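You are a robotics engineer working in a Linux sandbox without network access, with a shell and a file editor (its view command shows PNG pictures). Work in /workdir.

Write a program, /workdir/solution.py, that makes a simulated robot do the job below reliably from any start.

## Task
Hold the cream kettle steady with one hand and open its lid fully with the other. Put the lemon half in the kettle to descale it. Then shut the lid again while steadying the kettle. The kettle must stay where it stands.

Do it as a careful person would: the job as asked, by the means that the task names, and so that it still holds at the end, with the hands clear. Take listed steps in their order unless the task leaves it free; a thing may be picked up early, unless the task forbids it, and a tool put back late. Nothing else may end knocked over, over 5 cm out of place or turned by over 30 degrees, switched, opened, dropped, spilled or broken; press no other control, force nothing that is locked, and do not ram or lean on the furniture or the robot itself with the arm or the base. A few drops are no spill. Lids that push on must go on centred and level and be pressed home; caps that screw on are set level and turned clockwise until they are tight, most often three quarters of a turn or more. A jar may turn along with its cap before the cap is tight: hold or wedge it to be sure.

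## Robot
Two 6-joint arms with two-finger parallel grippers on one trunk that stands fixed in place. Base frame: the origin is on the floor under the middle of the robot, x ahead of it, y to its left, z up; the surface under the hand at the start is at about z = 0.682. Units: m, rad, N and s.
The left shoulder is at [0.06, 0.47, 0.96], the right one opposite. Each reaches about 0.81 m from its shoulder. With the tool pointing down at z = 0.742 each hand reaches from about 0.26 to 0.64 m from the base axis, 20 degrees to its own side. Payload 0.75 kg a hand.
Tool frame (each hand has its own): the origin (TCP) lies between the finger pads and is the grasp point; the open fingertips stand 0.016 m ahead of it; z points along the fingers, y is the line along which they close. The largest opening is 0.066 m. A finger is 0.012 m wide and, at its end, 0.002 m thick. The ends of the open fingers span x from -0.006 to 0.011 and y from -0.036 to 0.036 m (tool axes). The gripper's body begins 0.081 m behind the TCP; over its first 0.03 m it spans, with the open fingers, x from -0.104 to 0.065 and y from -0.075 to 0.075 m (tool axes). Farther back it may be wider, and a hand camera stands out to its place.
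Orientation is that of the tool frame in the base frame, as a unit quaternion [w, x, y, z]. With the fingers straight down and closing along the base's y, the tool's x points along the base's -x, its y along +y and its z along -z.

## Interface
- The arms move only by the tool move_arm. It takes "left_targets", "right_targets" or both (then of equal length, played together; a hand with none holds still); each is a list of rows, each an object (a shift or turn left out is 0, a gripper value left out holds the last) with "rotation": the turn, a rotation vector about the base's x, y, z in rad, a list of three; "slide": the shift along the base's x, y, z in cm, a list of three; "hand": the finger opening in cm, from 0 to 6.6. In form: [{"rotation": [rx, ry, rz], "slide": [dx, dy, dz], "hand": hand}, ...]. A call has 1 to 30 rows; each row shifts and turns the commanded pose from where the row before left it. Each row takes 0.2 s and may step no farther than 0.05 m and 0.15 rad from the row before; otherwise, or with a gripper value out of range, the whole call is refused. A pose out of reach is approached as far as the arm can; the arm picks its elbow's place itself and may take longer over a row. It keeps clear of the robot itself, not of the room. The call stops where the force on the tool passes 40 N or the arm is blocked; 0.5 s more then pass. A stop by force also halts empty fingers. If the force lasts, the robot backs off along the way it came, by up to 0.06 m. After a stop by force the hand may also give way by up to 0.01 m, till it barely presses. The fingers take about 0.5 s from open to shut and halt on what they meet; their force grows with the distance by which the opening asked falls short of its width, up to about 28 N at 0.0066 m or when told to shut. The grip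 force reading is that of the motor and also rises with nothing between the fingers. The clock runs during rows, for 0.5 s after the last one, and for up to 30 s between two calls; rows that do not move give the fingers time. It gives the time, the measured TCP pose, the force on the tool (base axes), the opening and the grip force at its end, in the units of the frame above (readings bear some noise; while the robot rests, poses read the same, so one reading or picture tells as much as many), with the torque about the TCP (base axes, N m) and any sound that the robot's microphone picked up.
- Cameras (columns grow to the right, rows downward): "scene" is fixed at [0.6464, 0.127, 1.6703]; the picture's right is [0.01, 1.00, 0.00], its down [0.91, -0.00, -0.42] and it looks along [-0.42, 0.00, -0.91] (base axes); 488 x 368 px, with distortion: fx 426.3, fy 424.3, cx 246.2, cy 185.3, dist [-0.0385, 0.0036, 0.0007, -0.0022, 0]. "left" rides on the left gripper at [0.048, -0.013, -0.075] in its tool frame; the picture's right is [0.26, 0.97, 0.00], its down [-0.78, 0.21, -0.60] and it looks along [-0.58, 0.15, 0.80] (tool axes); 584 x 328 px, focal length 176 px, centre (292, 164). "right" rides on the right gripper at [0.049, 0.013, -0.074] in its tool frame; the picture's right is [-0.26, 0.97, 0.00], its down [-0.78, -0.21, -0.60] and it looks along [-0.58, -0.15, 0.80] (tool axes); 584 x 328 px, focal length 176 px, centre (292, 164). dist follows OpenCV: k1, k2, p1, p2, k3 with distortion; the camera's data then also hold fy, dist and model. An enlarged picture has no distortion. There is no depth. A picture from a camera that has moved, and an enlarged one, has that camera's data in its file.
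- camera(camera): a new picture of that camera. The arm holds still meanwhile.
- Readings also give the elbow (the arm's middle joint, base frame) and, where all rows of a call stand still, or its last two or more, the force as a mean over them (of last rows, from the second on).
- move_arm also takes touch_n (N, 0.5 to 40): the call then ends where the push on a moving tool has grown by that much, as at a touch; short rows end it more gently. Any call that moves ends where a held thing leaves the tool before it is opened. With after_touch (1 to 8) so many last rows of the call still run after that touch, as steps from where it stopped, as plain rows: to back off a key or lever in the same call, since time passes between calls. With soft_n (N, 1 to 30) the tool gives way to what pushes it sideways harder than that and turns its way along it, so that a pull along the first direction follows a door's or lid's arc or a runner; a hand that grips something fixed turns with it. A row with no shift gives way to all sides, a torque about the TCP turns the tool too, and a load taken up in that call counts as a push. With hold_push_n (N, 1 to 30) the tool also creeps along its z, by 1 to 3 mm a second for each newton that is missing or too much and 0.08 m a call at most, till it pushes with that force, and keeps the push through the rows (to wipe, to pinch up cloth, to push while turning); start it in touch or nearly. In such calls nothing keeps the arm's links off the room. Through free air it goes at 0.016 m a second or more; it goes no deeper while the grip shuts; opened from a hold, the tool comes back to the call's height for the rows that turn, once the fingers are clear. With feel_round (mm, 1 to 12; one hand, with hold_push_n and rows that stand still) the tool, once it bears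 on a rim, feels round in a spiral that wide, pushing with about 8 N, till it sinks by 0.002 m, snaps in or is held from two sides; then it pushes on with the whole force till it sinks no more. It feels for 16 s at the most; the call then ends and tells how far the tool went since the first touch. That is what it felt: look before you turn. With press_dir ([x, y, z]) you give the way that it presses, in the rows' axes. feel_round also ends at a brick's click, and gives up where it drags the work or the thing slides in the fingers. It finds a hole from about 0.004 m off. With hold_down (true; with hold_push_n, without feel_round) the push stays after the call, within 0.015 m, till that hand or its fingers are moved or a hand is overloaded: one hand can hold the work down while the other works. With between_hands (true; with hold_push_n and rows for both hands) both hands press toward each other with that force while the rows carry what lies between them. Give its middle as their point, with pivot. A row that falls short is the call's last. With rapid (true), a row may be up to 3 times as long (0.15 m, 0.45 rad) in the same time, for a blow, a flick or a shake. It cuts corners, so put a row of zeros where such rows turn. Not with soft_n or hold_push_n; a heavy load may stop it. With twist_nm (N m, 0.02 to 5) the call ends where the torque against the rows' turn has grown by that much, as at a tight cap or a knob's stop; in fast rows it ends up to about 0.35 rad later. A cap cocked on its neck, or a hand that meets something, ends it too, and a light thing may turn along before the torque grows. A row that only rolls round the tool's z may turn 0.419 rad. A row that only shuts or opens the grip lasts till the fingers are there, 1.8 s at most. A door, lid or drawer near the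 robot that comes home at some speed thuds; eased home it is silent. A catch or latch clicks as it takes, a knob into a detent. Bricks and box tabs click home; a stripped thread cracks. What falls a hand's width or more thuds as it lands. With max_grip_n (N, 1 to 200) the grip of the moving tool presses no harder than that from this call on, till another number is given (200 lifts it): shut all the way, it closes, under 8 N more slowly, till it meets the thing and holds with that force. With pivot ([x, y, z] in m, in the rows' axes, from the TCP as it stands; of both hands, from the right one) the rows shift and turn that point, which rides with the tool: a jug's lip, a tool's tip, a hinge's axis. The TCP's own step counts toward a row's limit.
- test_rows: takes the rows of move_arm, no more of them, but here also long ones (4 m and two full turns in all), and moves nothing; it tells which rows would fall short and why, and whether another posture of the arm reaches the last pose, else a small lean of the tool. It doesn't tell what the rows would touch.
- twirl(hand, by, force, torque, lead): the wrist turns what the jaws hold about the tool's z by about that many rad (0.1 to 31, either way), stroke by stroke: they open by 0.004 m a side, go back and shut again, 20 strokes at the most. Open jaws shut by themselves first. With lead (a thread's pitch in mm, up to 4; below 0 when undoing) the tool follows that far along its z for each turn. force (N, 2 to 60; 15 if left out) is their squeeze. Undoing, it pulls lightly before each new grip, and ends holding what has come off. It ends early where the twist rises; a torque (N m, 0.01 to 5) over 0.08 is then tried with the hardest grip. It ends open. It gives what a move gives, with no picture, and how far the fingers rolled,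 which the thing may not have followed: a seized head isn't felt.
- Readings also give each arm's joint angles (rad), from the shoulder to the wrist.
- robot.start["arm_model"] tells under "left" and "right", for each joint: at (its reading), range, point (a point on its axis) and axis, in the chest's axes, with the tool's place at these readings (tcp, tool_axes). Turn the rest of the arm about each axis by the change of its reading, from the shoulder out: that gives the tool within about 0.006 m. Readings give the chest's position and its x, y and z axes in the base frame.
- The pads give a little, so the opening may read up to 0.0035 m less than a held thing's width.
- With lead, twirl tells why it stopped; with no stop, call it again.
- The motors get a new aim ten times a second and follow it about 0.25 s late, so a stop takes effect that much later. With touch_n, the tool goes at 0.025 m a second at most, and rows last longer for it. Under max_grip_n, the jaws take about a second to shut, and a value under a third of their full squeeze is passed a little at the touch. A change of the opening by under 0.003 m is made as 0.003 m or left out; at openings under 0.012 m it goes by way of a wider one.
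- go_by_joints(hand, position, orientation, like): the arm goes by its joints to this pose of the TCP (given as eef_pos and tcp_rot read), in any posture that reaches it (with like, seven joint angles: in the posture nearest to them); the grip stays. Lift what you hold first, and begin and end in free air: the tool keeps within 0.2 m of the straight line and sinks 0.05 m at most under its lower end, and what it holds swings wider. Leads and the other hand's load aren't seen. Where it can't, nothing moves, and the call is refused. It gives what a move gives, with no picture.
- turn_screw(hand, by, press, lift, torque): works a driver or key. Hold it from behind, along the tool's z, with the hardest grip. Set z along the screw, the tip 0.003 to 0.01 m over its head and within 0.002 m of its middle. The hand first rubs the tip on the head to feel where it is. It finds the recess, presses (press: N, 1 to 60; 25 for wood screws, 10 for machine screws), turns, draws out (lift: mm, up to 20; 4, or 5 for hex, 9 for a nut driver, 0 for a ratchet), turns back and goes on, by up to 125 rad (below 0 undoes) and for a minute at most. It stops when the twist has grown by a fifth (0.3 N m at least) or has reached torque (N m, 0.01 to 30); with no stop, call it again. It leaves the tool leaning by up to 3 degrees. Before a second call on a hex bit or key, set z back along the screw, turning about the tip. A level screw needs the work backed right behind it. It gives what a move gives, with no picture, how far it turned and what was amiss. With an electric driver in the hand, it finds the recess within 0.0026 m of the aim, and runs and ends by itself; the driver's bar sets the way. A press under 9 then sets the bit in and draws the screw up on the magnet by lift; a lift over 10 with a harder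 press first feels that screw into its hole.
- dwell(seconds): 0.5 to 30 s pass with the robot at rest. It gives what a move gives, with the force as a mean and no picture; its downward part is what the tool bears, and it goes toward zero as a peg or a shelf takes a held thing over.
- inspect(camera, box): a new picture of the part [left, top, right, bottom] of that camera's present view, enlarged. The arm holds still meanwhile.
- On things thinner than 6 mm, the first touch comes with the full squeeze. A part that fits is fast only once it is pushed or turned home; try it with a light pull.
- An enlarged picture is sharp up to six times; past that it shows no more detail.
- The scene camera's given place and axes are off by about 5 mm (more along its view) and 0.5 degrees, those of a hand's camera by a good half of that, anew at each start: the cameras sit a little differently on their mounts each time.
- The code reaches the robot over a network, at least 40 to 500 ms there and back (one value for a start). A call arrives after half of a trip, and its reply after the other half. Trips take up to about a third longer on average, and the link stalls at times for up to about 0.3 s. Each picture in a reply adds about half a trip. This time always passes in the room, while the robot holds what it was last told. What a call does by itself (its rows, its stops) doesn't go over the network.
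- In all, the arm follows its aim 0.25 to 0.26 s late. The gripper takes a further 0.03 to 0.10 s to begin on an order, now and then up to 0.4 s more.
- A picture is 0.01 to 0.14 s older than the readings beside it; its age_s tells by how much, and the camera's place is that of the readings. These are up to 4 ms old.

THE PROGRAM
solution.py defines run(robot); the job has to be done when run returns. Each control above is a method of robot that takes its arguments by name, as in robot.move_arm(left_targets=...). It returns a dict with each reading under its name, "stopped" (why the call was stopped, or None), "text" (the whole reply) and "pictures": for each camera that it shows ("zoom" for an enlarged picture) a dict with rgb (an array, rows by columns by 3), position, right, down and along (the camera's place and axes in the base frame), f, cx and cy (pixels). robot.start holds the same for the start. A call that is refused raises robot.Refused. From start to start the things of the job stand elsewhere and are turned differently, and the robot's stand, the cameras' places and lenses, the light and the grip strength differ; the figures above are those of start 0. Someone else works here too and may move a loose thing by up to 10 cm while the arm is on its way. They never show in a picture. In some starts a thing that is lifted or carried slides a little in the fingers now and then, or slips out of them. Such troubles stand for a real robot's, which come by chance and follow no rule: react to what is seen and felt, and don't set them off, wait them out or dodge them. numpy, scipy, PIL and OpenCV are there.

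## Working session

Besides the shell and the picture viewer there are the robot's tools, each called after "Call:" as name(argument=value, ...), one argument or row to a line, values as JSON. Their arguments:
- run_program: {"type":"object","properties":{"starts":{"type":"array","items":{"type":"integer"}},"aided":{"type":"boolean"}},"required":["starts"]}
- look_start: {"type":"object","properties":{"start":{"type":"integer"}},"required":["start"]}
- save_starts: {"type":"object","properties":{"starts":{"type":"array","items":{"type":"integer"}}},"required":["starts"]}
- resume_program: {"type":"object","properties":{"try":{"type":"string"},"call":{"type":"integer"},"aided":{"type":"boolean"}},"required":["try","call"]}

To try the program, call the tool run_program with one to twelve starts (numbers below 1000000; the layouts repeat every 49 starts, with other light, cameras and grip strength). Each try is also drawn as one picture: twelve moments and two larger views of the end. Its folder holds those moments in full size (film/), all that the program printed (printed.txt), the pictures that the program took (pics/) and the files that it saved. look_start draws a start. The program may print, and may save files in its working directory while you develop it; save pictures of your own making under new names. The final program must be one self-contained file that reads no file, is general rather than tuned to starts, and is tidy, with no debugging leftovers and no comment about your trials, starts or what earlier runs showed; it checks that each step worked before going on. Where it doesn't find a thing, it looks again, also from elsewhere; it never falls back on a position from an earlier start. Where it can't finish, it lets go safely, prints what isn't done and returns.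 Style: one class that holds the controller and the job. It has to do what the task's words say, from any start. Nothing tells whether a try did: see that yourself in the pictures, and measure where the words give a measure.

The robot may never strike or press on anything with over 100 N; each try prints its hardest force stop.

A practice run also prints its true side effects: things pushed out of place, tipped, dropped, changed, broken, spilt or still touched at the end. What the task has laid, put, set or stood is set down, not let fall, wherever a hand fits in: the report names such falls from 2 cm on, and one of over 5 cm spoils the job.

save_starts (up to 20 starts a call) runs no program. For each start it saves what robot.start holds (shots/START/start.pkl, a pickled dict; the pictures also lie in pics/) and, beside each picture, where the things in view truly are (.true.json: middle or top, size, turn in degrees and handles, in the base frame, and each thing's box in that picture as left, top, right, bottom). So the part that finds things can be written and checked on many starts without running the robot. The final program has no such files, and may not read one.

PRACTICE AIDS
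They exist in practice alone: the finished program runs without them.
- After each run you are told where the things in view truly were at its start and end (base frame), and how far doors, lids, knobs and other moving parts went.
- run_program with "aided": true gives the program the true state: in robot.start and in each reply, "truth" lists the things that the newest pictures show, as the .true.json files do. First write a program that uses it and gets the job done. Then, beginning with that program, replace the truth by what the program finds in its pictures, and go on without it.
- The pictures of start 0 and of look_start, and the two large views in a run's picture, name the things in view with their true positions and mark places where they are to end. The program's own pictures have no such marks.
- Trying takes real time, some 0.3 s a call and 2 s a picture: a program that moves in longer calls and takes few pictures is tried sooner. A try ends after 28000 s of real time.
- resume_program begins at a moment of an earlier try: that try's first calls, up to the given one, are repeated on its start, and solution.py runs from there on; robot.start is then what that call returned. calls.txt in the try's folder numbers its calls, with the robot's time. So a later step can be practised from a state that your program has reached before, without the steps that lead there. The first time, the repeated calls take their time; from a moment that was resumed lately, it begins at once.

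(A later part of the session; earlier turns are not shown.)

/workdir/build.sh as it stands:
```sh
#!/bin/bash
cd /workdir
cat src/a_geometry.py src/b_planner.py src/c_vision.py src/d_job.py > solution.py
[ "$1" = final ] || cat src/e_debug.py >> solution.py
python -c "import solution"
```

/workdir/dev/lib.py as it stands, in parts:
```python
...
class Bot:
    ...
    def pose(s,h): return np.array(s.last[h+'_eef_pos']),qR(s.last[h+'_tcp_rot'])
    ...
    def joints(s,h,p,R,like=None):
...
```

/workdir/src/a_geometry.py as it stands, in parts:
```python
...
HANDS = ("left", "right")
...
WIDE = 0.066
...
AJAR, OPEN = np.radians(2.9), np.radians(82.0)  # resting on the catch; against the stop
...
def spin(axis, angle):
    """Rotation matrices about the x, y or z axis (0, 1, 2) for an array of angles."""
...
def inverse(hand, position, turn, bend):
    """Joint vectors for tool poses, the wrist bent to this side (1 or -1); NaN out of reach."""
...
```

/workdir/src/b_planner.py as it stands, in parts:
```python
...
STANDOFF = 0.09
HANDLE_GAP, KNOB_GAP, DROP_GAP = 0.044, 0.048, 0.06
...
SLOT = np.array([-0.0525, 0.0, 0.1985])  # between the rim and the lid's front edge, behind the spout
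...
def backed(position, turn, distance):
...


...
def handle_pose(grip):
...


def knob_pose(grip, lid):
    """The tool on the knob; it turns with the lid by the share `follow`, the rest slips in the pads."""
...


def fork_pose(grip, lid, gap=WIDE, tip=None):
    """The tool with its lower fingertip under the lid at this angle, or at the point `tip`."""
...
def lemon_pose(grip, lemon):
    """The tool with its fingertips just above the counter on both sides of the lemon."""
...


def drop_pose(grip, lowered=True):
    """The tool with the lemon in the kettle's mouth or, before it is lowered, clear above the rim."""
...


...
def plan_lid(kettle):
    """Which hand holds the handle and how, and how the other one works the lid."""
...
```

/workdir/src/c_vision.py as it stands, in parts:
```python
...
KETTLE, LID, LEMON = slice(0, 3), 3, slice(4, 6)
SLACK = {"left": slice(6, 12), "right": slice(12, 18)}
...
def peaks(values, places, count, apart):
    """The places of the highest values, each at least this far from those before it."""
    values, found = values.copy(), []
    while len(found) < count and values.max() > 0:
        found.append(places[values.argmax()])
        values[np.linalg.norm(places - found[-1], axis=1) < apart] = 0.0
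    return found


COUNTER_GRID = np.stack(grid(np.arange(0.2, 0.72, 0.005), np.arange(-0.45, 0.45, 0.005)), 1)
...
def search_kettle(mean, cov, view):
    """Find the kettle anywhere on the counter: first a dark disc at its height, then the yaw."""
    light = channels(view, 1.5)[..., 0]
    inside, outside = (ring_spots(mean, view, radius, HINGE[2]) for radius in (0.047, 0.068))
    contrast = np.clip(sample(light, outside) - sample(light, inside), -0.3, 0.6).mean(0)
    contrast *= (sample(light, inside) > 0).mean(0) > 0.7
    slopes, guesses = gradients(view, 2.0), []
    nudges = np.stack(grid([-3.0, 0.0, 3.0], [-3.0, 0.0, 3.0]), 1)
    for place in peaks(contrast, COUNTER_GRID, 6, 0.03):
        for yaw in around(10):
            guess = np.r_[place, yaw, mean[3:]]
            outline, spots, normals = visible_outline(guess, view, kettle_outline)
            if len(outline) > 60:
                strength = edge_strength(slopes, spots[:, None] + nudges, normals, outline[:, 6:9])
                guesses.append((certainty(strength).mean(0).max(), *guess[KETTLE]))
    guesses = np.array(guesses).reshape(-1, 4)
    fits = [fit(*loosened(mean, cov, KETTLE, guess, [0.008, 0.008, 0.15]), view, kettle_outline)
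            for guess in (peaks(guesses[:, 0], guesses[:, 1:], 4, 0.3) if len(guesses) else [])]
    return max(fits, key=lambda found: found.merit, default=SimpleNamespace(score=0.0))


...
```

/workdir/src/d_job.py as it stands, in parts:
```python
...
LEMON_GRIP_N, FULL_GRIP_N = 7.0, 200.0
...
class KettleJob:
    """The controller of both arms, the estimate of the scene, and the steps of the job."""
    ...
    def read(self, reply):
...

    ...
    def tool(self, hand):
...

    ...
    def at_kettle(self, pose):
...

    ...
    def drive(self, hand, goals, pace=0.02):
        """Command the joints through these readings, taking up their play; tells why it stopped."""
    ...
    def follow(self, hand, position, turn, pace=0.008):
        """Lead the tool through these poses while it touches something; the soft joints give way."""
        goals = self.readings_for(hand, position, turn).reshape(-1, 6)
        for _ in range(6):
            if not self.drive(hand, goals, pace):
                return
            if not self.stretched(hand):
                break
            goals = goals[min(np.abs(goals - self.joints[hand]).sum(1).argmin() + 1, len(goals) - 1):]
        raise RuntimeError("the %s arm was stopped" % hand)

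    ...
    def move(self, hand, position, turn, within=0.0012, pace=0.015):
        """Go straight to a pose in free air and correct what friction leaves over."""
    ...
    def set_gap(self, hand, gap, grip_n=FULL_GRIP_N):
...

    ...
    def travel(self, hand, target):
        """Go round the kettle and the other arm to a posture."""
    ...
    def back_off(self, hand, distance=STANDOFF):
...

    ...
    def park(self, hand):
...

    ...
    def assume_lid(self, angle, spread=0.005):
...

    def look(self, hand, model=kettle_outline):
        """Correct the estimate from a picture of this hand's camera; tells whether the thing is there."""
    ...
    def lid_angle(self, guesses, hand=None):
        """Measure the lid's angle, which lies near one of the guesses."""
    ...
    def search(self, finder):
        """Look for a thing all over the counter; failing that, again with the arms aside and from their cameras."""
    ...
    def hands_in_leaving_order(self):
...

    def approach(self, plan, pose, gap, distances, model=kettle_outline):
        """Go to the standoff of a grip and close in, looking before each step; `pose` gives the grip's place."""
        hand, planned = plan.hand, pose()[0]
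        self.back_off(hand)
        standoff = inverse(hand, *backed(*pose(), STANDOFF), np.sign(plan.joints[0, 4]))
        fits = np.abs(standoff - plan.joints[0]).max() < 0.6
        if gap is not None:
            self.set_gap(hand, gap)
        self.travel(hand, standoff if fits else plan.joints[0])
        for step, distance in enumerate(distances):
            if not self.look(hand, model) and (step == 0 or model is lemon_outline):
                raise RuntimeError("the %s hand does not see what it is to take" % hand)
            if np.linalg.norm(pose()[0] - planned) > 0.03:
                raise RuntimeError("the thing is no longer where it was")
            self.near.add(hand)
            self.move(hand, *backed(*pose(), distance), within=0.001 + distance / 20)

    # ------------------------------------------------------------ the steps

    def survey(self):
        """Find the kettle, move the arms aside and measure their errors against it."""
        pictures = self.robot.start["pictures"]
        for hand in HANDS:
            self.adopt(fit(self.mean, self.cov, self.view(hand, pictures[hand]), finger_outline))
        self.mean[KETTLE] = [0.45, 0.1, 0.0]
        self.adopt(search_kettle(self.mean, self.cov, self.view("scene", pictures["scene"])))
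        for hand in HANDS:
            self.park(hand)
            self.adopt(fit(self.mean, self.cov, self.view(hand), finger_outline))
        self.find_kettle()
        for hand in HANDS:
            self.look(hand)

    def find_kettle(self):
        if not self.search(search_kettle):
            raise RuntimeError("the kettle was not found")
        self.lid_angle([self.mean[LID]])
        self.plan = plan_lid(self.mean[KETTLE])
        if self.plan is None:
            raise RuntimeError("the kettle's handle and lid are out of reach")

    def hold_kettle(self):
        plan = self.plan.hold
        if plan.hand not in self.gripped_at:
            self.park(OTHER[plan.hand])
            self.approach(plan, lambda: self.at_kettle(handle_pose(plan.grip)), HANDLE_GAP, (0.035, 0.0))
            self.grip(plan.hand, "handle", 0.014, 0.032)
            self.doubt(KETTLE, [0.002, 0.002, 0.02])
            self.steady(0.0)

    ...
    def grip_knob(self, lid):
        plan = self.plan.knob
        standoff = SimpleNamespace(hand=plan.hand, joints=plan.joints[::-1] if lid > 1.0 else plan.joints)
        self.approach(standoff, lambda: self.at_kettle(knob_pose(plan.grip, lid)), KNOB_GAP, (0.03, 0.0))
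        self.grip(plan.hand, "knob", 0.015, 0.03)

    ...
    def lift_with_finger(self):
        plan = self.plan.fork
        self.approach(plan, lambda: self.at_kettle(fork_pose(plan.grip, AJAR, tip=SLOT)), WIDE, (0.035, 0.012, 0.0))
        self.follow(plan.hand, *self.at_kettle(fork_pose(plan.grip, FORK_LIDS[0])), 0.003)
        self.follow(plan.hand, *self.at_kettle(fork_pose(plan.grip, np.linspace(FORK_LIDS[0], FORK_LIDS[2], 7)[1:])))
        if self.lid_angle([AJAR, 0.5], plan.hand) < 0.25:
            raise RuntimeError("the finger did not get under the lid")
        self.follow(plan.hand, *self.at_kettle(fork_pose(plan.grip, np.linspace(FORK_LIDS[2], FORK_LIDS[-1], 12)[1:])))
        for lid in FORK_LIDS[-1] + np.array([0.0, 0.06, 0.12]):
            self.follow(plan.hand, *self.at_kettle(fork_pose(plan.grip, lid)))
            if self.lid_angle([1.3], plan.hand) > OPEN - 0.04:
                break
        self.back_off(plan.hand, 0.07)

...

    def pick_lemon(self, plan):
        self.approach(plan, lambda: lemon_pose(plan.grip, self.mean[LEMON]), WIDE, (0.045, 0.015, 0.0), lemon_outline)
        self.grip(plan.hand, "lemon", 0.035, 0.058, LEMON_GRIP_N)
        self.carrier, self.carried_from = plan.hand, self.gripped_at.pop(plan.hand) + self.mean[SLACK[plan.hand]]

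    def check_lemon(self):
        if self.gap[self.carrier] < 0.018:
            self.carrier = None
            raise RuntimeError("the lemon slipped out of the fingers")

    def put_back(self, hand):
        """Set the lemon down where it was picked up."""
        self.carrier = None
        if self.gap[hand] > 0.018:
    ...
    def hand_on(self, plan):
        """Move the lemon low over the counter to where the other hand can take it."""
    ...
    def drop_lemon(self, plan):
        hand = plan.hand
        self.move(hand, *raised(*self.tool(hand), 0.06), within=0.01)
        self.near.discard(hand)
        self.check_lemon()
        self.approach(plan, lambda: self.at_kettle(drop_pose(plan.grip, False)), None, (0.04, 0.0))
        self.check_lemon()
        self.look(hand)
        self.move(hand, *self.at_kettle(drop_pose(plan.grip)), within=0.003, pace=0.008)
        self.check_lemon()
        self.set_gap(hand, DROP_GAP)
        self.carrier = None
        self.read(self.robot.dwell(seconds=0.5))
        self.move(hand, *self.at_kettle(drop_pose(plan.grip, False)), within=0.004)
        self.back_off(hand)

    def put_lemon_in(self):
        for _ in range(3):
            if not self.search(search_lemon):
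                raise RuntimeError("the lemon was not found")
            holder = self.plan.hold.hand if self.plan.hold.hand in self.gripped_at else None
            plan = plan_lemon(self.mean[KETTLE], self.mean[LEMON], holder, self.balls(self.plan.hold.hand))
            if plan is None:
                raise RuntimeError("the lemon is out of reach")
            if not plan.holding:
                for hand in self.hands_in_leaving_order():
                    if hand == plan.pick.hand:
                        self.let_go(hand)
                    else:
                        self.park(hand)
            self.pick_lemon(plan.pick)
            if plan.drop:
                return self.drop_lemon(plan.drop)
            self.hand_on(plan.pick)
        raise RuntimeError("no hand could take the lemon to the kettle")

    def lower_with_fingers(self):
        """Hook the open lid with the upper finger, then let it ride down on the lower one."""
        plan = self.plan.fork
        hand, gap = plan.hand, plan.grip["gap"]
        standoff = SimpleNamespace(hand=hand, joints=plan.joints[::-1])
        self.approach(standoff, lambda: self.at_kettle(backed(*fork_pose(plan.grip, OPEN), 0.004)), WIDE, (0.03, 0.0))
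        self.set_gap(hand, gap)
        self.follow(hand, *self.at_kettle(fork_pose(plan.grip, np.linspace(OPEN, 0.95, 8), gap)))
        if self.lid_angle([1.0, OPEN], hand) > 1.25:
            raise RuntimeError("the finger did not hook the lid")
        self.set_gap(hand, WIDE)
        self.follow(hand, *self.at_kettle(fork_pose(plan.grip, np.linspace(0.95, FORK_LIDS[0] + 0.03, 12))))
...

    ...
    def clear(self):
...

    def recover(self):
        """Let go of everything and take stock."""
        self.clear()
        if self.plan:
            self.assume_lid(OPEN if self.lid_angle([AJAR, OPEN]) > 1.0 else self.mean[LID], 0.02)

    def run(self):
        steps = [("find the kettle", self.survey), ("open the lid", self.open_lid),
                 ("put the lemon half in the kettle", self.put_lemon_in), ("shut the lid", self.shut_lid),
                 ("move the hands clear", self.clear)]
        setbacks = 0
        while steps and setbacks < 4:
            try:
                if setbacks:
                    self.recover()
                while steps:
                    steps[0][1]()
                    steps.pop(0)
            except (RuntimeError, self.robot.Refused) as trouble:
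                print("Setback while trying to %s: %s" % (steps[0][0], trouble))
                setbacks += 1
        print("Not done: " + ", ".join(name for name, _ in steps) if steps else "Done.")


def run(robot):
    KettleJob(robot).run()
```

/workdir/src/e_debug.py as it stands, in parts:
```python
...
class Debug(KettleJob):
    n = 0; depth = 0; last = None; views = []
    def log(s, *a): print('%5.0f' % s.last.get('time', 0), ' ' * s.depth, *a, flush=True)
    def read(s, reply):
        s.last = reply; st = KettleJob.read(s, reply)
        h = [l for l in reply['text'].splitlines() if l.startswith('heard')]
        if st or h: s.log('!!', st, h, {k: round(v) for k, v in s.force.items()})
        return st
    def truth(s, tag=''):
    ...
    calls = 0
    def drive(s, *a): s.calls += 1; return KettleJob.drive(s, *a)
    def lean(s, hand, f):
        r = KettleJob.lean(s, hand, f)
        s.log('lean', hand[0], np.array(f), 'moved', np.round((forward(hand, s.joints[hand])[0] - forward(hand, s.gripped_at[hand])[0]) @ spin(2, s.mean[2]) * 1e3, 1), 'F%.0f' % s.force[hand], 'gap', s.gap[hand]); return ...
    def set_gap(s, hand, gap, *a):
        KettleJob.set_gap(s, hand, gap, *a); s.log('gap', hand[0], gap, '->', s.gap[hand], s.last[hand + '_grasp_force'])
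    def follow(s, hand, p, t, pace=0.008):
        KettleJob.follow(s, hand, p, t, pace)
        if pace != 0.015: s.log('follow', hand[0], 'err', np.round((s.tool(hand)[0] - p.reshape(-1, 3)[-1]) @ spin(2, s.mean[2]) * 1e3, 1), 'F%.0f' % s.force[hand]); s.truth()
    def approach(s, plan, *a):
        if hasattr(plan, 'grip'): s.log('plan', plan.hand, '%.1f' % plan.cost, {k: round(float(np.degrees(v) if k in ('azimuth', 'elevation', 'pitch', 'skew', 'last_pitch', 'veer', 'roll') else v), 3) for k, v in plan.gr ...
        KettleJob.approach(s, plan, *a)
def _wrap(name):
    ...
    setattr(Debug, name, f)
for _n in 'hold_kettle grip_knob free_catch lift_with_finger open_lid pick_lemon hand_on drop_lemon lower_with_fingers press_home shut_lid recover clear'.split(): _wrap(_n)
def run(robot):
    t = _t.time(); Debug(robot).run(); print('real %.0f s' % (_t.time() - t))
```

```bash
cd /workdir; ls runs/017_start30 | head -80 | tr '\n' ' '; echo; head -c 3000 runs/017_start30/calls.txt; grep -il heard runs/*/* 2>/dev/null | head; grep -h -i "heard" runs/0*/printed.txt | head
```

```text
calls.txt film film.png pics printed.txt solution.py v01.jpg v02.jpg v03.jpg v04.jpg v05.jpg v06.jpg v07.jpg v08.jpg v09.jpg v10.jpg v11.jpg v12.jpg v13.jpg v14.jpg v15.jpg v16.jpg v17.jpg v18.jpg v19.jpg v20.jpg v21.jpg v22.jpg v23.jpg v24.jpg v25.jpg v26.jpg v27.jpg v28.jpg v29.jpg v30.jpg v31.jpg v32.jpg v33.jpg v34.jpg v35.jpg v36.jpg v37.jpg v38.jpg v39.jpg v40.jpg v41.jpg v42.jpg v43.jpg v44.jpg v45.jpg v46.jpg v47.jpg v48.jpg v49.jpg v50.jpg v51.jpg v52.jpg v53.jpg 
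1 3.9 s go_by_joints
2 5.0 s go_by_joints
3 5.1 s camera
4 6.8 s go_by_joints
5 8.1 s go_by_joints
6 8.1 s camera
7 8.3 s camera
8 10.4 s inspect
9 11.6 s camera
10 11.9 s camera
11 12.7 s move_arm
12 14.5 s go_by_joints
13 16.0 s go_by_joints
14 16.1 s camera
15 18.9 s move_arm
16 19.6 s move_arm
17 20.4 s move_arm
18 21.1 s move_arm
19 21.2 s camera
20 23.2 s move_arm
21 23.9 s move_arm
22 24.7 s move_arm
23 25.4 s move_arm
24 26.2 s move_arm
25 27.6 s move_arm
26 28.6 s move_arm
27 28.6 s camera
28 29.6 s move_arm
29 31.2 s go_by_joints
30 32.5 s go_by_joints
31 32.5 s camera
32 34.5 s move_arm
33 34.6 s camera
34 36.2 s move_arm
35 36.9 s move_arm
36 37.7 s move_arm
37 38.4 s move_arm
38 39.1 s move_arm
39 40.1 s move_arm
40 40.1 s camera
41 41.3 s move_arm
42 42.5 s move_arm
43 43.2 s move_arm
44 43.3 s camera
45 44.6 s move_arm
46 44.7 s camera
47 45.5 s move_arm
48 46.9 s move_arm
49 49.2 s move_arm
50 51.2 s move_arm
51 53.1 s go_by_joints
52 53.2 s camera
53 55.2 s move_arm
54 55.3 s camera
55 56.8 s move_arm
56 56.8 s camera
57 58.1 s move_arm
58 58.8 s move_arm
59 59.5 s move_arm
60 60.3 s move_arm
61 61.0 s move_arm
62 62.6 s move_arm
63 62.7 s camera
64 64.4 s move_arm
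65 64.5 s camera
66 64.6 s camera
67 65.1 s inspect
68 65.8 s camera
69 65.8 s camera
70 68.2 s move_arm
71 69.8 s go_by_joints
72 71.1 s go_by_joints
73 72.2 s move_arm
74 73.2 s move_arm
75 77.0 s move_arm
76 78.8 s go_by_joints
77 80.3 s go_by_joints
78 80.3 s camera
79 80.4 s inspect
80 81.1 s camera
81 81.9 s move_arm
82 83.8 s go_by_joints
83 85.3 s go_by_joints
84 85.3 s camera
85 88.0 s move_arm
86 88.7 s move_arm
87 89.5 s move_arm
88 90.3 s move_arm
89 91.0 s move_arm
90 91.1 s camera
91 93.2 s move_arm
92 93.9 s move_arm
93 94.7 s move_arm
94 95.4 s move_arm
95 96.2 s move_arm
96 97.1 s move_arm
97 98.0 s move_arm
98 98.1 s camera
99 99.1 s move_arm
100 100.8 s go_by_joints
101 102.0 s go_by_joints
102 102.1 s camera
103 104.7 s move_arm
104 105.5 s move_arm
105 105.5 s camera
106 107.1 s move_arm
107 108.1 s move_arm
108 108.8 s move_arm
109 109.6 s move_arm
110 110.3 s move_arm
111 111.8 s move_arm
112 111.8 s camera
113 113.0 s move_arm
114 114.1 s move_arm
115 114.9 s move_arm
116 114.9 s camera
117 116.3 s move_arm
118 116.4 s camera
119 117.2 s move_arm
120 118.5 s move_arm
121 120.9 s move_arm
122 122.2 s move_arm
123 124.3 s go_by_joints
124 124.3 s camera
125 126.4 s move_arm
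126 126.5 s camera
127 127.9 s move_arm
128 128.0 s camera
129 129.2 s move_arm
130 130.2 s move_arm
131 131.0 s move_arm
132 131.8 s move_arm
133 132.5 s move_arm
134 134.1 s move_arm
135 134.1 s camera
136 135.9 s move_arm
137 135.9 s camera
138 136.0 s camera
139 141.5 s move_arm
140 141.6 s camera
141 142.4 s move_arm
142 142.4 s camera
143 142.5 s camera
144 145.1 s move_arm
145 145.2 s camera
146 145.3 s camera
147 145.9 s camera
148 146.0 s camera
149 148.7 s move_arm
150 150.0 s go_by_joints
151 151.2 s go_by_joints
152 152.2 s go_by_joints
153 152.3 s camera
154 154.2 runs/008_start18/log.pkl
runs/008_start18/printed.txt
runs/017_start30/solution.py
    (-0.0, ([0.479, 0.124, 0.78], -156.0, 0)) ['heard: click']
```

```bash
cd /workdir; python - <<'E'
import re
p='src/d_job.py'; s=open(p).read()
old=s[s.index("    def approach(self"):s.index("    # ------------------------------------------------------------ the steps")]
new='''    def approach(self, plan, pose, gap, distances, model=kettle_outline):
        """Go to a grip's standoff and close in on `pose`, looking before each step; tells whether the thing stayed."""
        hand, planned = plan.hand, pose()[0]
        self.back_off(hand)
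        standoff = inverse(hand, *backed(*pose(), STANDOFF), np.sign(plan.joints[0, 4]))
        fits = np.abs(standoff - plan.joints[0]).max() < 0.6
        if gap is not None and abs(gap - self.gap[hand]) > 0.002:
            self.set_gap(hand, gap)
        self.travel(hand, standoff if fits else plan.joints[0])
        for step, distance in enumerate(distances):
            seen = self.look(hand, model) or (step > 0 and model is kettle_outline and self.gripped_at)
            if not seen or np.linalg.norm(pose()[0] - planned) > 0.03:
                return False
            self.near.add(hand)
            self.move(hand, *backed(*pose(), distance), within=0.0015 + distance / 10)
        return True

    def approach_kettle(self, plan, pose, gap, distances):
        if not self.approach(plan, lambda: self.at_kettle(pose), gap, distances):
            raise RuntimeError("the %s hand does not see the kettle where it was" % plan.hand)

'''
s=s.replace(old,new)
s=s.replace("self.approach(plan, lambda: self.at_kettle(handle_pose(plan.grip)), HANDLE_GAP","self.approach_kettle(plan, handle_pose(plan.grip), HANDLE_GAP")
s=s.replace("self.approach(standoff, lambda: self.at_kettle(knob_pose(plan.grip, lid)), KNOB_GAP","self.approach_kettle(standoff, knob_pose(plan.grip, lid), KNOB_GAP")
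s=s.replace("self.approach(plan, lambda: self.at_kettle(fork_pose(plan.grip, AJAR, tip=SLOT)), WIDE","self.approach_kettle(plan, fork_pose(plan.grip, AJAR, tip=SLOT), WIDE")
s=s.replace("self.approach(plan, lambda: self.at_kettle(drop_pose(plan.grip, False)), None","self.approach_kettle(plan, drop_pose(plan.grip, False), None")
s=s.replace("self.approach(standoff, lambda: self.at_kettle(backed(*fork_pose(plan.grip, OPEN), 0.004)), WIDE","self.approach_kettle(standoff, backed(*fork_pose(plan.grip, OPEN), 0.004), WIDE")
old=s[s.index("    def pick_lemon(self"):s.index("    def check_lemon")]
new='''    def pick_lemon(self, plan):
        """Tells whether the hand got the lemon."""
        hand = plan.hand
        if not self.approach(plan, lambda: lemon_pose(plan.grip, self.mean[LEMON]), WIDE, (0.045, 0.015, 0.0), lemon_outline):
            return False
        self.set_gap(hand, 0.0, LEMON_GRIP_N)
        if not 0.02 < self.gap[hand] < 0.058:
            self.set_gap(hand, WIDE)
            return False
        self.carrier, self.carried_from = hand, self.goal[hand] + self.mean[SLACK[hand]]
        return True

'''
s=s.replace(old,new)
s=s.replace('''        for _ in range(3):
            if not self.search(search_lemon):''','''        for _ in range(6):
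            if not self.search(search_lemon):''')
s=s.replace('''            self.pick_lemon(plan.pick)
            if plan.drop:
                return self.drop_lemon(plan.drop)
            self.hand_on(plan.pick)
''','''            if not self.pick_lemon(plan.pick):
                self.park(plan.pick.hand)
            elif plan.drop:
                return self.drop_lemon(plan.drop)
            else:
                self.hand_on(plan.pick)
''')
old=s[s.index("    def recover(self"):s.index("def run(robot)")]
new='''    def recover(self):
        """Let go of everything and take stock."""
        self.clear()
        if self.plan:
            self.find_kettle()

    def run(self):
        steps = [("find the kettle", self.survey), ("open the lid", self.open_lid),
                 ("put the lemon half in the kettle", self.put_lemon_in), ("shut the lid", self.shut_lid),
                 ("move the hands clear", self.clear)]
        setbacks = 0
        while steps and setbacks < 5:
            try:
                if setbacks:
                    self.recover()
                while steps:
                    steps[0][1]()
                    steps.pop(0)
            except (RuntimeError, self.robot.Refused) as trouble:
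                print("Setback while trying to %s: %s" % (steps[0][0], trouble))
                setbacks += 1
        if steps:
            self.give_up()
        print("Not done: " + ", ".join(name for name, _ in steps) if steps else "Done.")

    def give_up(self):
        for hand in self.hands_in_leaving_order():
            try:
                self.park(hand)
            except (RuntimeError, self.robot.Refused) as trouble:
                print("The %s hand is not clear: %s" % (hand, trouble))


'''
s=s.replace(old,new)
old=s[s.index("    def find_kettle(self"):s.index("    def hold_kettle")]
new='''    def find_kettle(self):
        if not self.search(search_kettle):
            raise RuntimeError("the kettle was not found")
        lid = self.lid_angle([AJAR / 2, OPEN])
        self.assume_lid(OPEN if lid > 1.0 else np.clip(lid, 0.0, AJAR), 0.02)
        self.plan = plan_lid(self.mean[KETTLE])
        if self.plan is None:
            raise RuntimeError("the kettle's handle and lid are out of reach")

'''
s=s.replace(old,new)
s=s.replace('''        self.find_kettle()
        for hand in HANDS:
            self.look(hand)
''','''        self.find_kettle()
''')
open(p,'w').write(s)

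p='src/c_vision.py'; s=open(p).read()
s=s.replace('''for guess in (peaks(guesses[:, 0], guesses[:, 1:], 4, 0.3) if len(guesses) else [])]''','''for guess in peaks(guesses[:, 0], guesses[:, 1:], 4, 0.3)]''')
s=s.replace("while len(found) < count and values.max() > 0:","while len(found) < count and values.max(initial=0.0) > 0:")
s=s.replace("for place in peaks(contrast, COUNTER_GRID, 6, 0.03):","for place in peaks(contrast, COUNTER_GRID, 6, 0.03) + [mean[:2]]:")
open(p,'w').write(s)

p='src/e_debug.py'; s=open(p).read()
s=s.replace("        s.last = reply; st = KettleJob.read(s, reply)\n","        s.last = reply; st = KettleJob.read(s, reply)\n        if hasattr(s, 'aim'): s.rec.append(dict(t=reply.get('time'), aim=dict(s.aim), q=dict(s.joints), f=dict(s.force), st=st, ctx=s.ctx, held=list(s.gripped_at), gap=dict(s.gap)))\n")
s=s.replace("views = []","rec = []; ctx = ''")
s=s.replace("    def drive(s, *a): s.calls += 1; return KettleJob.drive(s, *a)","""    def drive(s, *a):
        s.calls += 1; s.ctx = ('drive', a[0], a[2] if len(a) > 2 else 0)
        try: return KettleJob.drive(s, *a)
        finally: s.ctx = ''
    def swing_to(s, h, j):
        KettleJob.swing_to(s, h, j); s.rec[-1].update(aim=dict(s.aim), ctx=('swing', h, 0))""")
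s=s.replace("        KettleJob.approach(s, plan, *a)","        return KettleJob.approach(s, plan, *a)")
s=s.replace("if pace != 0.015: s.log('follow', hand[0], 'err', np.round((s.tool(hand)[0] - p.reshape(-1, 3)[-1]) @ spin(2, s.mean[2]) * 1e3, 1), 'F%.0f' % s.force[hand]); s.truth()","if pace != 0.015: s.log('follow', hand[0], 'err', np.round((s.tool(hand)[0] - p.reshape(-1, 3)[-1]) @ spin(2, s.mean[2]) * 1e3, 1), 'F%.0f' % s.force[hand]); s.truth()")
s=s.replace("    t = _t.time(); Debug(robot).run(); print('real %.0f s' % (_t.time() - t))","""    t = _t.time(); d = Debug(robot)
    try: d.run()
    finally: _p.dump(d.rec, open('rec.pkl', 'wb')); print('real %.0f s, robot %.0f s' % (_t.time() - t, d.last['time']))""")
s=s.replace("'hold_kettle grip_knob free_catch lift_with_finger open_lid pick_lemon hand_on drop_lemon lower_with_fingers press_home shut_lid recover clear'","'hold_kettle grip_knob free_catch lift_with_finger open_lid pick_lemon hand_on drop_lemon lower_with_fingers press_home shut_lid recover'")
open(p,'w').write(s)
E
./build.sh; cat dev/plans.py; time python dev/plans.py 0 1 4 5 6 7 8 9 10 11 2>&1 | cut -c1-260
```

```text
from off import *
def g(p):
    if p is None: return '-'
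    d=np.linalg.norm(forward(p.hand,p.joints)[3]-SHOULDER[p.hand],axis=1).max()
    return p.hand[0].upper()+'%.1f['%p.cost+','.join(f'{np.degrees(v):.0f}' if k in('azimuth','elevation','pitch','skew','last_pitch','veer','roll') else f'{v*1000:.0f}' if k in('lever','aside','gap','height','ahead','shy') else f'{v:g}' for k,v in p.grip.items() if k!='sweep')+']%.0f'%(d*1000)
L=sorted(range(49),key=lambda s:layout(s)[0][2]) if len(sys.argv)<2 else map(int,sys.argv[1:])
for s in L:
    k,l=layout(s);t=time.time();P=plan_lid(k);t=time.time()-t;o=f'{s} {np.degrees(k[2]):.0f} '
    if P: o+=f'{P.cost:.1f} H {g(P.hold)} K {g(P.knob)} F {g(P.fork)}'
    for h in HANDS:
        a=pick_plans(h,k,l);b=drop_plans(h,k);o+=' |%.0f %.0f'%(least_cost(a),least_cost(b))
    print(o.replace('inf','-'),flush=True)
print(t)
0 -147 1.0 H R0.9[16,53,24,1,0,-3]469 K L0.1[240,55,1,1]454 F - |- 1 |1 -
1 3 10.7 H L2.3[8,90,24,-1,0,-3]510 K R0.6[264,30,0,-1]526 F R3.8[42,24,30,0,35,55,0,66,-1]533 |- 0 |0 2
4 -53 7.8 H R2.0[16,278,12,1,0,-3]521 K L0.0[192,78,0,1]454 F L1.8[42,-12,45,0,0,55,18,53,1]426 |3 1 |0 -
5 84 8.5 H L0.9[10,0,48,1,0,-3]493 K R0.1[168,46,0,1]512 F R3.5[50,-12,30,-0,-0,55,-0,53,-1]520 |- 5 |1 1
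6 -89 2.6 H R2.0[16,330,12,1,0,-3]519 K L0.5[252,22,1,1]463 F - |- 0 |0 -
7 173 1.2 H R1.2[22,90,24,1,0,-3]474 K L0.0[0,78,0.6,-1]512 F - |- 2 |0 5
8 22 8.9 H L0.9[8,45,48,1,0,-3]490 K R0.3[192,38,0,1]520 F R3.8[50,12,30,0,35,55,0,66,-1]532 |- 0 |0 1
9 -77 9.7 H R3.8[16,308,12,1,0,-3]541 K L0.1[192,55,0,1]496 F L1.9[42,0,45,15,0,55,18,53,-1]519 |- 0 |0 -
10 98 10.0 H L0.9[10,0,48,1,0,-3]309 K R0.4[168,38,0,1]525 F R4.7[50,-12,30,-0,-35,55,-0,66,1]543 |- 2 |0 1
11 1 9.8 H L1.6[8,82,36,-1,0,-3]516 K R0.4[264,30,0,-1]519 F R3.7[42,24,30,0,35,55,0,66,-1]537 |- 0 |0 2
2.4015116691589355
real	0m32.303s
user	0m31.191s
sys	0m1.039s
```

Call:
run_program(
  starts=[0,6,7],
  aided=true,
)

```text
start 0: the program ran to its end; ended at 293 s after 207 calls; force stops 0; side effects: none; picture: runs/018_start0/film.png
truly, at the start (base frame, m): kettle middle [0.421, 0.137, 0.78], turned -147.0 degrees; kettle lid middle [0.444, 0.152, 0.881], turned to -0.0 degrees (shut 0.0, open 82.0); lemon half middle [0.467, -0.033, 0.695], turned 85.0 degrees; lid middle [0.52, 0.365, 0.777], turned -81.0 degrees; kettle switch middle [0.348, 0.205, 0.704], turned to -0.0 degrees (shut 0.0, open 14.0)
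truly, at the end (base frame, m): kettle middle [0.417, 0.137, 0.78], turned -142.0 degrees; kettle lid middle [0.4, 0.123, 0.938], turned to 81.8 degrees (shut 0.0, open 82.0); lemon half middle [0.467, -0.033, 0.695], turned 85.0 degrees; lid middle [0.52, 0.365, 0.777], turned -81.0 degrees; apricot jam jar middle [0.52, 0.365, 0.731], turned -81.0 degrees; slice of bread middle [0.449, 0.56, 0.694]
truly, parts that move: kettle lid turns from 0 (shut) to 82 (open) degrees: -0 at the start, -0 to 82 on the way, 81.8 at the end; kettle switch turns from 0 (shut) to 14 (open) degrees: -0 at the start, -0 to -0 on the way, 0 at the end; toaster browning dial turns from 0 (shut) to 180 (open) degrees: 90 at the start, 90 to 90 on the way, 90 at the end
6
  217    see 30 left 0.35 n109 s4 ok K [0.439 0.157 3.801] lid -0.2 L [0. 0.] [-6. -9.  8. 24. 16. -5.]
  222    move l err [-1.1  1.8 -2.7] calls 5 F8
  223    gap l 0.0 -> 0.0 20.7
  223   TRUE after grip_knob K [0.417, 0.138] -143.0 tilt 0 lid 81.8 L [0.467, -0.033, 0.695] tilt 0
  223  TRUE after open_lid K [0.417, 0.138] -143.0 tilt 0 lid 81.8 L [0.467, -0.033, 0.695] tilt 0
Setback while trying to open the lid: the left hand missed the knob
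  223  > recover
  224   gap l 0.044 -> 0.0437 0.0
  227   move l err [ 1.4 -2.5  2.9] calls 1 F10
  232   gap r 0.044 -> 0.0442 0.1
  236   move r err [-0.6 -1.2 -5.9] calls 1 F17
  241   see 31 scene 0.41 n299 s0 ok K [0.44  0.158 3.792] lid -0.2 L [0. 0.] 
  241   see 32 scene 0.47 n300 s1 ok K [0.439 0.158 3.801] lid 1.0 L [0. 0.] 
  241  TRUE after recover K [0.418, 0.138] -143.0 tilt 0 lid 81.8 L [0.467, -0.033, 0.695] tilt 0
  241  > open_lid
  241   > hold_kettle
  241    plan right 0.9 {'at': 16.0, 'azimuth': 45.0, 'elevation': 24.0, 'flip': 1.0, 'roll': 0.0, 'shy': -0.003}
  253    see 33 right 0.44 n129 s0 ok K [0.439 0.158 3.803] lid 1.0 L [0. 0.] [  1.  -0.  10.  38.  -3. -97.]
  256    move r err [-0.  -1.1 -0.5] calls 1 F17
  256    see 34 right 0.44 n124 s0 ok K [0.439 0.158 3.803] lid 1.0 L [0. 0.] [  0.   1.  10.  39.  -2. -95.]
  261    move r err [1.5 1.7 4.7] calls 5 F7
  262    gap r 0.0 -> 0.0232 27.7
  264    lean r [-1.5  0.  -5. ] moved [-2.   0.1  4. ] F15 gap 0.023
  264   TRUE after hold_kettle K [0.418, 0.138] -143.0 tilt 0 lid 81.9 L [0.467, -0.033, 0.695] tilt 0
  264   > grip_knob
  265    gap l 0.048 -> 0.0476 0.1
  268    see 35 left 0.40 n174 s1 ok K [0.439 0.158 3.804] lid 0.8 L [0. 0.] [-7. -8.  8. 29. 13. -5.]
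  270    move l err [0.3 1.8 0.6] calls 1 F15
  270    see 36 left 0.35 n120 s1 ok K [0.439 0.158 3.805] lid 0.9 L [0. 0.] [-10.  -7.   8.  27.  13.  -7.]
  274    move l err [-0.5  0.6 -1.3] calls 4 F5
  275    gap l 0.0 -> 0.0 20.8
  275   TRUE after grip_knob K [0.417, 0.137] -142.0 tilt 0 lid 81.9 L [0.467, -0.033, 0.695] tilt 0
  275  TRUE after open_lid K [0.417, 0.137] -142.0 tilt 0 lid 81.9 L [0.467, -0.033, 0.695] tilt 0
Setback while trying to open the lid: the left hand missed the knob
  276  gap l 0.044 -> 0.0442 0.0
  279  move l err [ 2.6 -2.2  1.9] calls 1 F8
  284  gap r 0.044 -> 0.0437 0.1
  288  move r err [ 0.6 -1.4 -1.2] calls 1 F18
Not done: open the lid, put the lemon half in the kettle, shut the lid, move the hands clear
real 819 s, robot 293 s

start 6: the program ran to its end; ended at 499 s after 292 calls; force stops 9, the hardest at 40 N; side effects: none; picture: runs/018_start6/film.png
truly, at the start (base frame, m): kettle middle [0.47, 0.189, 0.78], turned -89.0 degrees; kettle lid middle [0.471, 0.217, 0.881], turned to -0.0 degrees (shut 0.0, open 82.0); lemon half middle [0.428, -0.087, 0.695], turned 0.0 degrees; kettle switch middle [0.374, 0.164, 0.704], turned to -0.0 degrees (shut 0.0, open 14.0); lid middle [0.57, 0.365, 0.777], turned -81.0 degrees
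truly, at the end (base frame, m): kettle middle [0.49, 0.156, 0.78], turned -99.0 degrees; kettle lid middle [0.487, 0.134, 0.938], turned to 81.8 degrees (shut 0.0, open 82.0); lemon half middle [0.428, -0.087, 0.695], turned 0.0 degrees
truly, parts that move: kettle lid turns from 0 (shut) to 82 (open) degrees: -0 at the start, -0 to 82 on the way, 81.8 at the end; kettle switch turns from 0 (shut) to 14 (open) degrees: -0 at the start, -0 to -0 on the way, 0 at the end; toaster browning dial turns from 0 (shut) to 180 (open) degrees: 90 at the start, 90 to 90 on the way, 90 at the end
ean r [-3.3  0.  -9.8] moved [-0.5 -2.  -2.5] F23 gap 0.0198
  431    lean l [ 1.2  0.  12. ] moved [-0.9 -0.2  0.2] F29 gap 0.0227
  432    lean r [ -4.2   0.  -12.2] moved [-0.6 -2.1 -4.7] F24 gap 0.0195
  433    lean l [ 1.5  0.  15. ] moved [-1.6 -0.5  0.3] F33 gap 0.0227
  434    lean r [ -5.1   0.  -14.6] moved [-0.5 -3.  -6.3] F26 gap 0.0192
  436    lean l [ 1.8  0.  18. ] moved [-1.9 -1.3  0.6] F38 gap 0.023
  437    lean r [ -6.   0. -17.] moved [  0.9  -3.1 -10.6] F27 gap 0.0187
  438    !! stopped in row 3 (left hand): the force on the tool passed its limit at 40 N (the readings are from after the stop); the commanded pose is now the measured one [] {'left': 1, 'right': 2}
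  438    lean l [ 2.1  0.  21. ] moved [-1.1 -1.8  1.5] F1 gap 0.0227
  440    lean r [ -6.9   0.  -19.4] moved [  0.9  -3.  -10.6] F8 gap 0.0187
  444    !! stopped in row 19 (left hand): the force on the tool passed its limit at 40 N (the readings are from after the stop); the commanded pose is now the measured one [] {'left': 1, 'right': 3}
  444    lean l [ 2.4  0.  24. ] moved [-3.3  1.6  4.9] F1 gap 0.0227
  445    lean r [ -7.8   0.  -21.8] moved [ 1.6 -0.5 -3.9] F4 gap 0.0185
  449    !! stopped in row 18 (left hand): the force on the tool passed its limit at 40 N (the readings are from after the stop); the commanded pose is now the measured one [] {'left': 2, 'right': 3}
  449    lean l [ 2.7  0.  27. ] moved [-3.7  2.8  6.3] F2 gap 0.0227
  452    !! stopped in row 10 (right hand): the force on the tool passed its limit at 40 N (the readings are from after the stop); the commanded pose is now the measured one [] {'left': 1, 'right': 4}
  452    lean r [-1.5  0.  -5. ] moved [-6.4 13.4  8.7] F4 gap 0.0185
  452   TRUE after free_catch K [0.497, 0.161] -96.0 tilt 5 lid 81.7 L [0.428, -0.087, 0.695] tilt 0
  475   follow l err [-9.   6.2  8.5] F19
  475   TRUE  K [0.494, 0.163] -96.0 tilt 4 lid 82.0 L [0.428, -0.087, 0.695] tilt 0
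  477   gap l 0.044 -> 0.0437 0.0
  480   move l err [-1.   3.   1.1] calls 1 F18
  480   see 39 left 0.39 n107 s26 ok K [0.492 0.195 4.606] lid 1.3 L [0. 0.] [ -6.  15.   4.  -2. -22. -40.]
  480  TRUE after open_lid K [0.495, 0.162] -97.0 tilt 3 lid 81.8 L [0.428, -0.087, 0.695] tilt 0
Setback while trying to open the lid: the lid did not stay open
  490  gap r 0.044 -> 0.0442 0.1
  494  move r err [2.  0.1 7.4] calls 1 F19
Not done: open the lid, put the lemon half in the kettle, shut the lid, move the hands clear
real 1455 s, robot 499 s

start 7: the program ran to its end; ended at 255 s after 203 calls; force stops 6, the hardest at 54 N; side effects: none; picture: runs/018_start7/film.png
truly, at the start (base frame, m): kettle middle [0.372, 0.121, 0.78], turned 173.0 degrees; kettle lid middle [0.4, 0.117, 0.881], turned to -0.0 degrees (shut 0.0, open 82.0); lemon half middle [0.343, -0.124, 0.695], turned -176.0 degrees; kettle switch middle [0.36, 0.22, 0.704], turned to -0.0 degrees (shut 0.0, open 14.0); lid middle [0.52, 0.365, 0.777], turned -81.0 degrees; apricot jam jar middle [0.52, 0.365, 0.731], turned -81.0 degrees
truly, at the end (base frame, m): kettle middle [0.374, 0.119, 0.78], turned 173.0 degrees; kettle lid middle [0.353, 0.122, 0.938], turned to 81.9 degrees (shut 0.0, open 82.0); lemon half middle [0.343, -0.124, 0.695], turned -176.0 degrees; lid middle [0.52, 0.365, 0.777], turned -81.0 degrees; apricot jam jar middle [0.52, 0.365, 0.731], turned -81.0 degrees; slice of bread middle [0.449, 0.56, 0.694]
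truly, parts that move: kettle lid turns from 0 (shut) to 82 (open) degrees: -0 at the start, -0 to 82 on the way, 81.9 at the end; kettle switch turns from 0 (shut) to 14 (open) degrees: -0 at the start, -0 to -0 on the way, 0 at the end; toaster browning dial turns from 0 (shut) to 180 (open) degrees: 90 at the start, 90 to 90 on the way, 90 at the end; igniter button slides from 0 (shut) to 4 (open) mm: -0 at the start, -0 to -0 on the way, -0 at the end
0
  206  see 43 scene 0.45 n56 s0 ok K [0.41  0.113 3.022] lid 82.0 L [ 0.347 -0.125] 
  206  > pick_lemon
  206   plan right 0.0 {'azimuth': 230.0, 'elevation': 85.0, 'flip': 1.0}
  219   see 44 right 0.63 n62 s6 ok K [0.41  0.113 3.022] lid 82.0 L [ 0.348 -0.123] [  2.  -4. -31. -49.  72.  15.]
  221   move r err [-1.3  0.9  0.1] calls 1 F13
  221   see 45 right 0.65 n62 s1 ok K [0.41  0.113 3.022] lid 82.0 L [ 0.348 -0.124] [  2.   0. -31. -50.  72.  15.]
  222   move r err [ 1.5 -0.4 -0.8] calls 1 F15
  222   see 46 right 0.58 n64 s1 ok K [0.41  0.114 3.022] lid 82.0 L [ 0.347 -0.124] [  2.   4. -32. -49.  72.  15.]
  225   !! stopped in row 1 (right hand): the force on the tool passed its limit at 40 N (the readings are from after the stop); the commanded pose is now the measured one [] {'left': 1, 'right': 4}
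  225  TRUE after pick_lemon K [0.374, 0.119] 173.0 tilt 0 lid 81.9 L [0.343, -0.124, 0.695] tilt 0
Setback while trying to put the lemon half in the kettle: the right arm was stopped
  225  > recover
  227   move r err [1.9 2.2 4. ] calls 1 F16
  230   see 47 scene 0.52 n288 s2 ok K [0.41  0.113 3.016] lid 83.7 L [ 0.347 -0.124] 
  230   see 48 scene 0.52 n286 s1 ok K [0.41  0.113 3.022] lid 84.2 L [ 0.347 -0.124] 
  230  TRUE after recover K [0.374, 0.119] 173.0 tilt 0 lid 81.9 L [0.343, -0.124, 0.695] tilt 0
  230  see 49 scene 0.46 n56 s0 ok K [0.41  0.113 3.022] lid 82.0 L [ 0.347 -0.124] 
  230  > pick_lemon
  230   plan right 0.0 {'azimuth': 230.0, 'elevation': 85.0, 'flip': 1.0}
  242   see 50 right 0.66 n62 s4 ok K [0.41  0.114 3.022] lid 82.0 L [ 0.348 -0.123] [  2.  -0. -37. -50.  80.  14.]
  244   move r err [ 0.1  0.4 -0.2] calls 1 F15
  244   see 51 right 0.64 n62 s1 ok K [0.41  0.114 3.022] lid 82.0 L [ 0.348 -0.124] [  3.   2. -37. -50.  78.  13.]
  245   move r err [-1.6  0.3  0.1] calls 1 F15
  245   see 52 right 0.57 n64 s1 ok K [0.41  0.114 3.022] lid 82.0 L [ 0.347 -0.124] [  3.   7. -37. -50.  78.  13.]
  250   !! stopped in row 1 (right hand): the force on the tool passed its limit at 54 N (the readings are from after the stop); the commanded pose is now the measured one [] {'left': 1, 'right': 8}
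  250  TRUE after pick_lemon K [0.374, 0.119] 173.0 tilt 0 lid 81.9 L [0.343, -0.124, 0.695] tilt 0
Setback while trying to put the lemon half in the kettle: the right arm was stopped
  252  move r err [2.8 3.9 4.9] calls 1 F18
Not done: put the lemon half in the kettle, shut the lid, move the hands clear
real 638 s, robot 255 s
```

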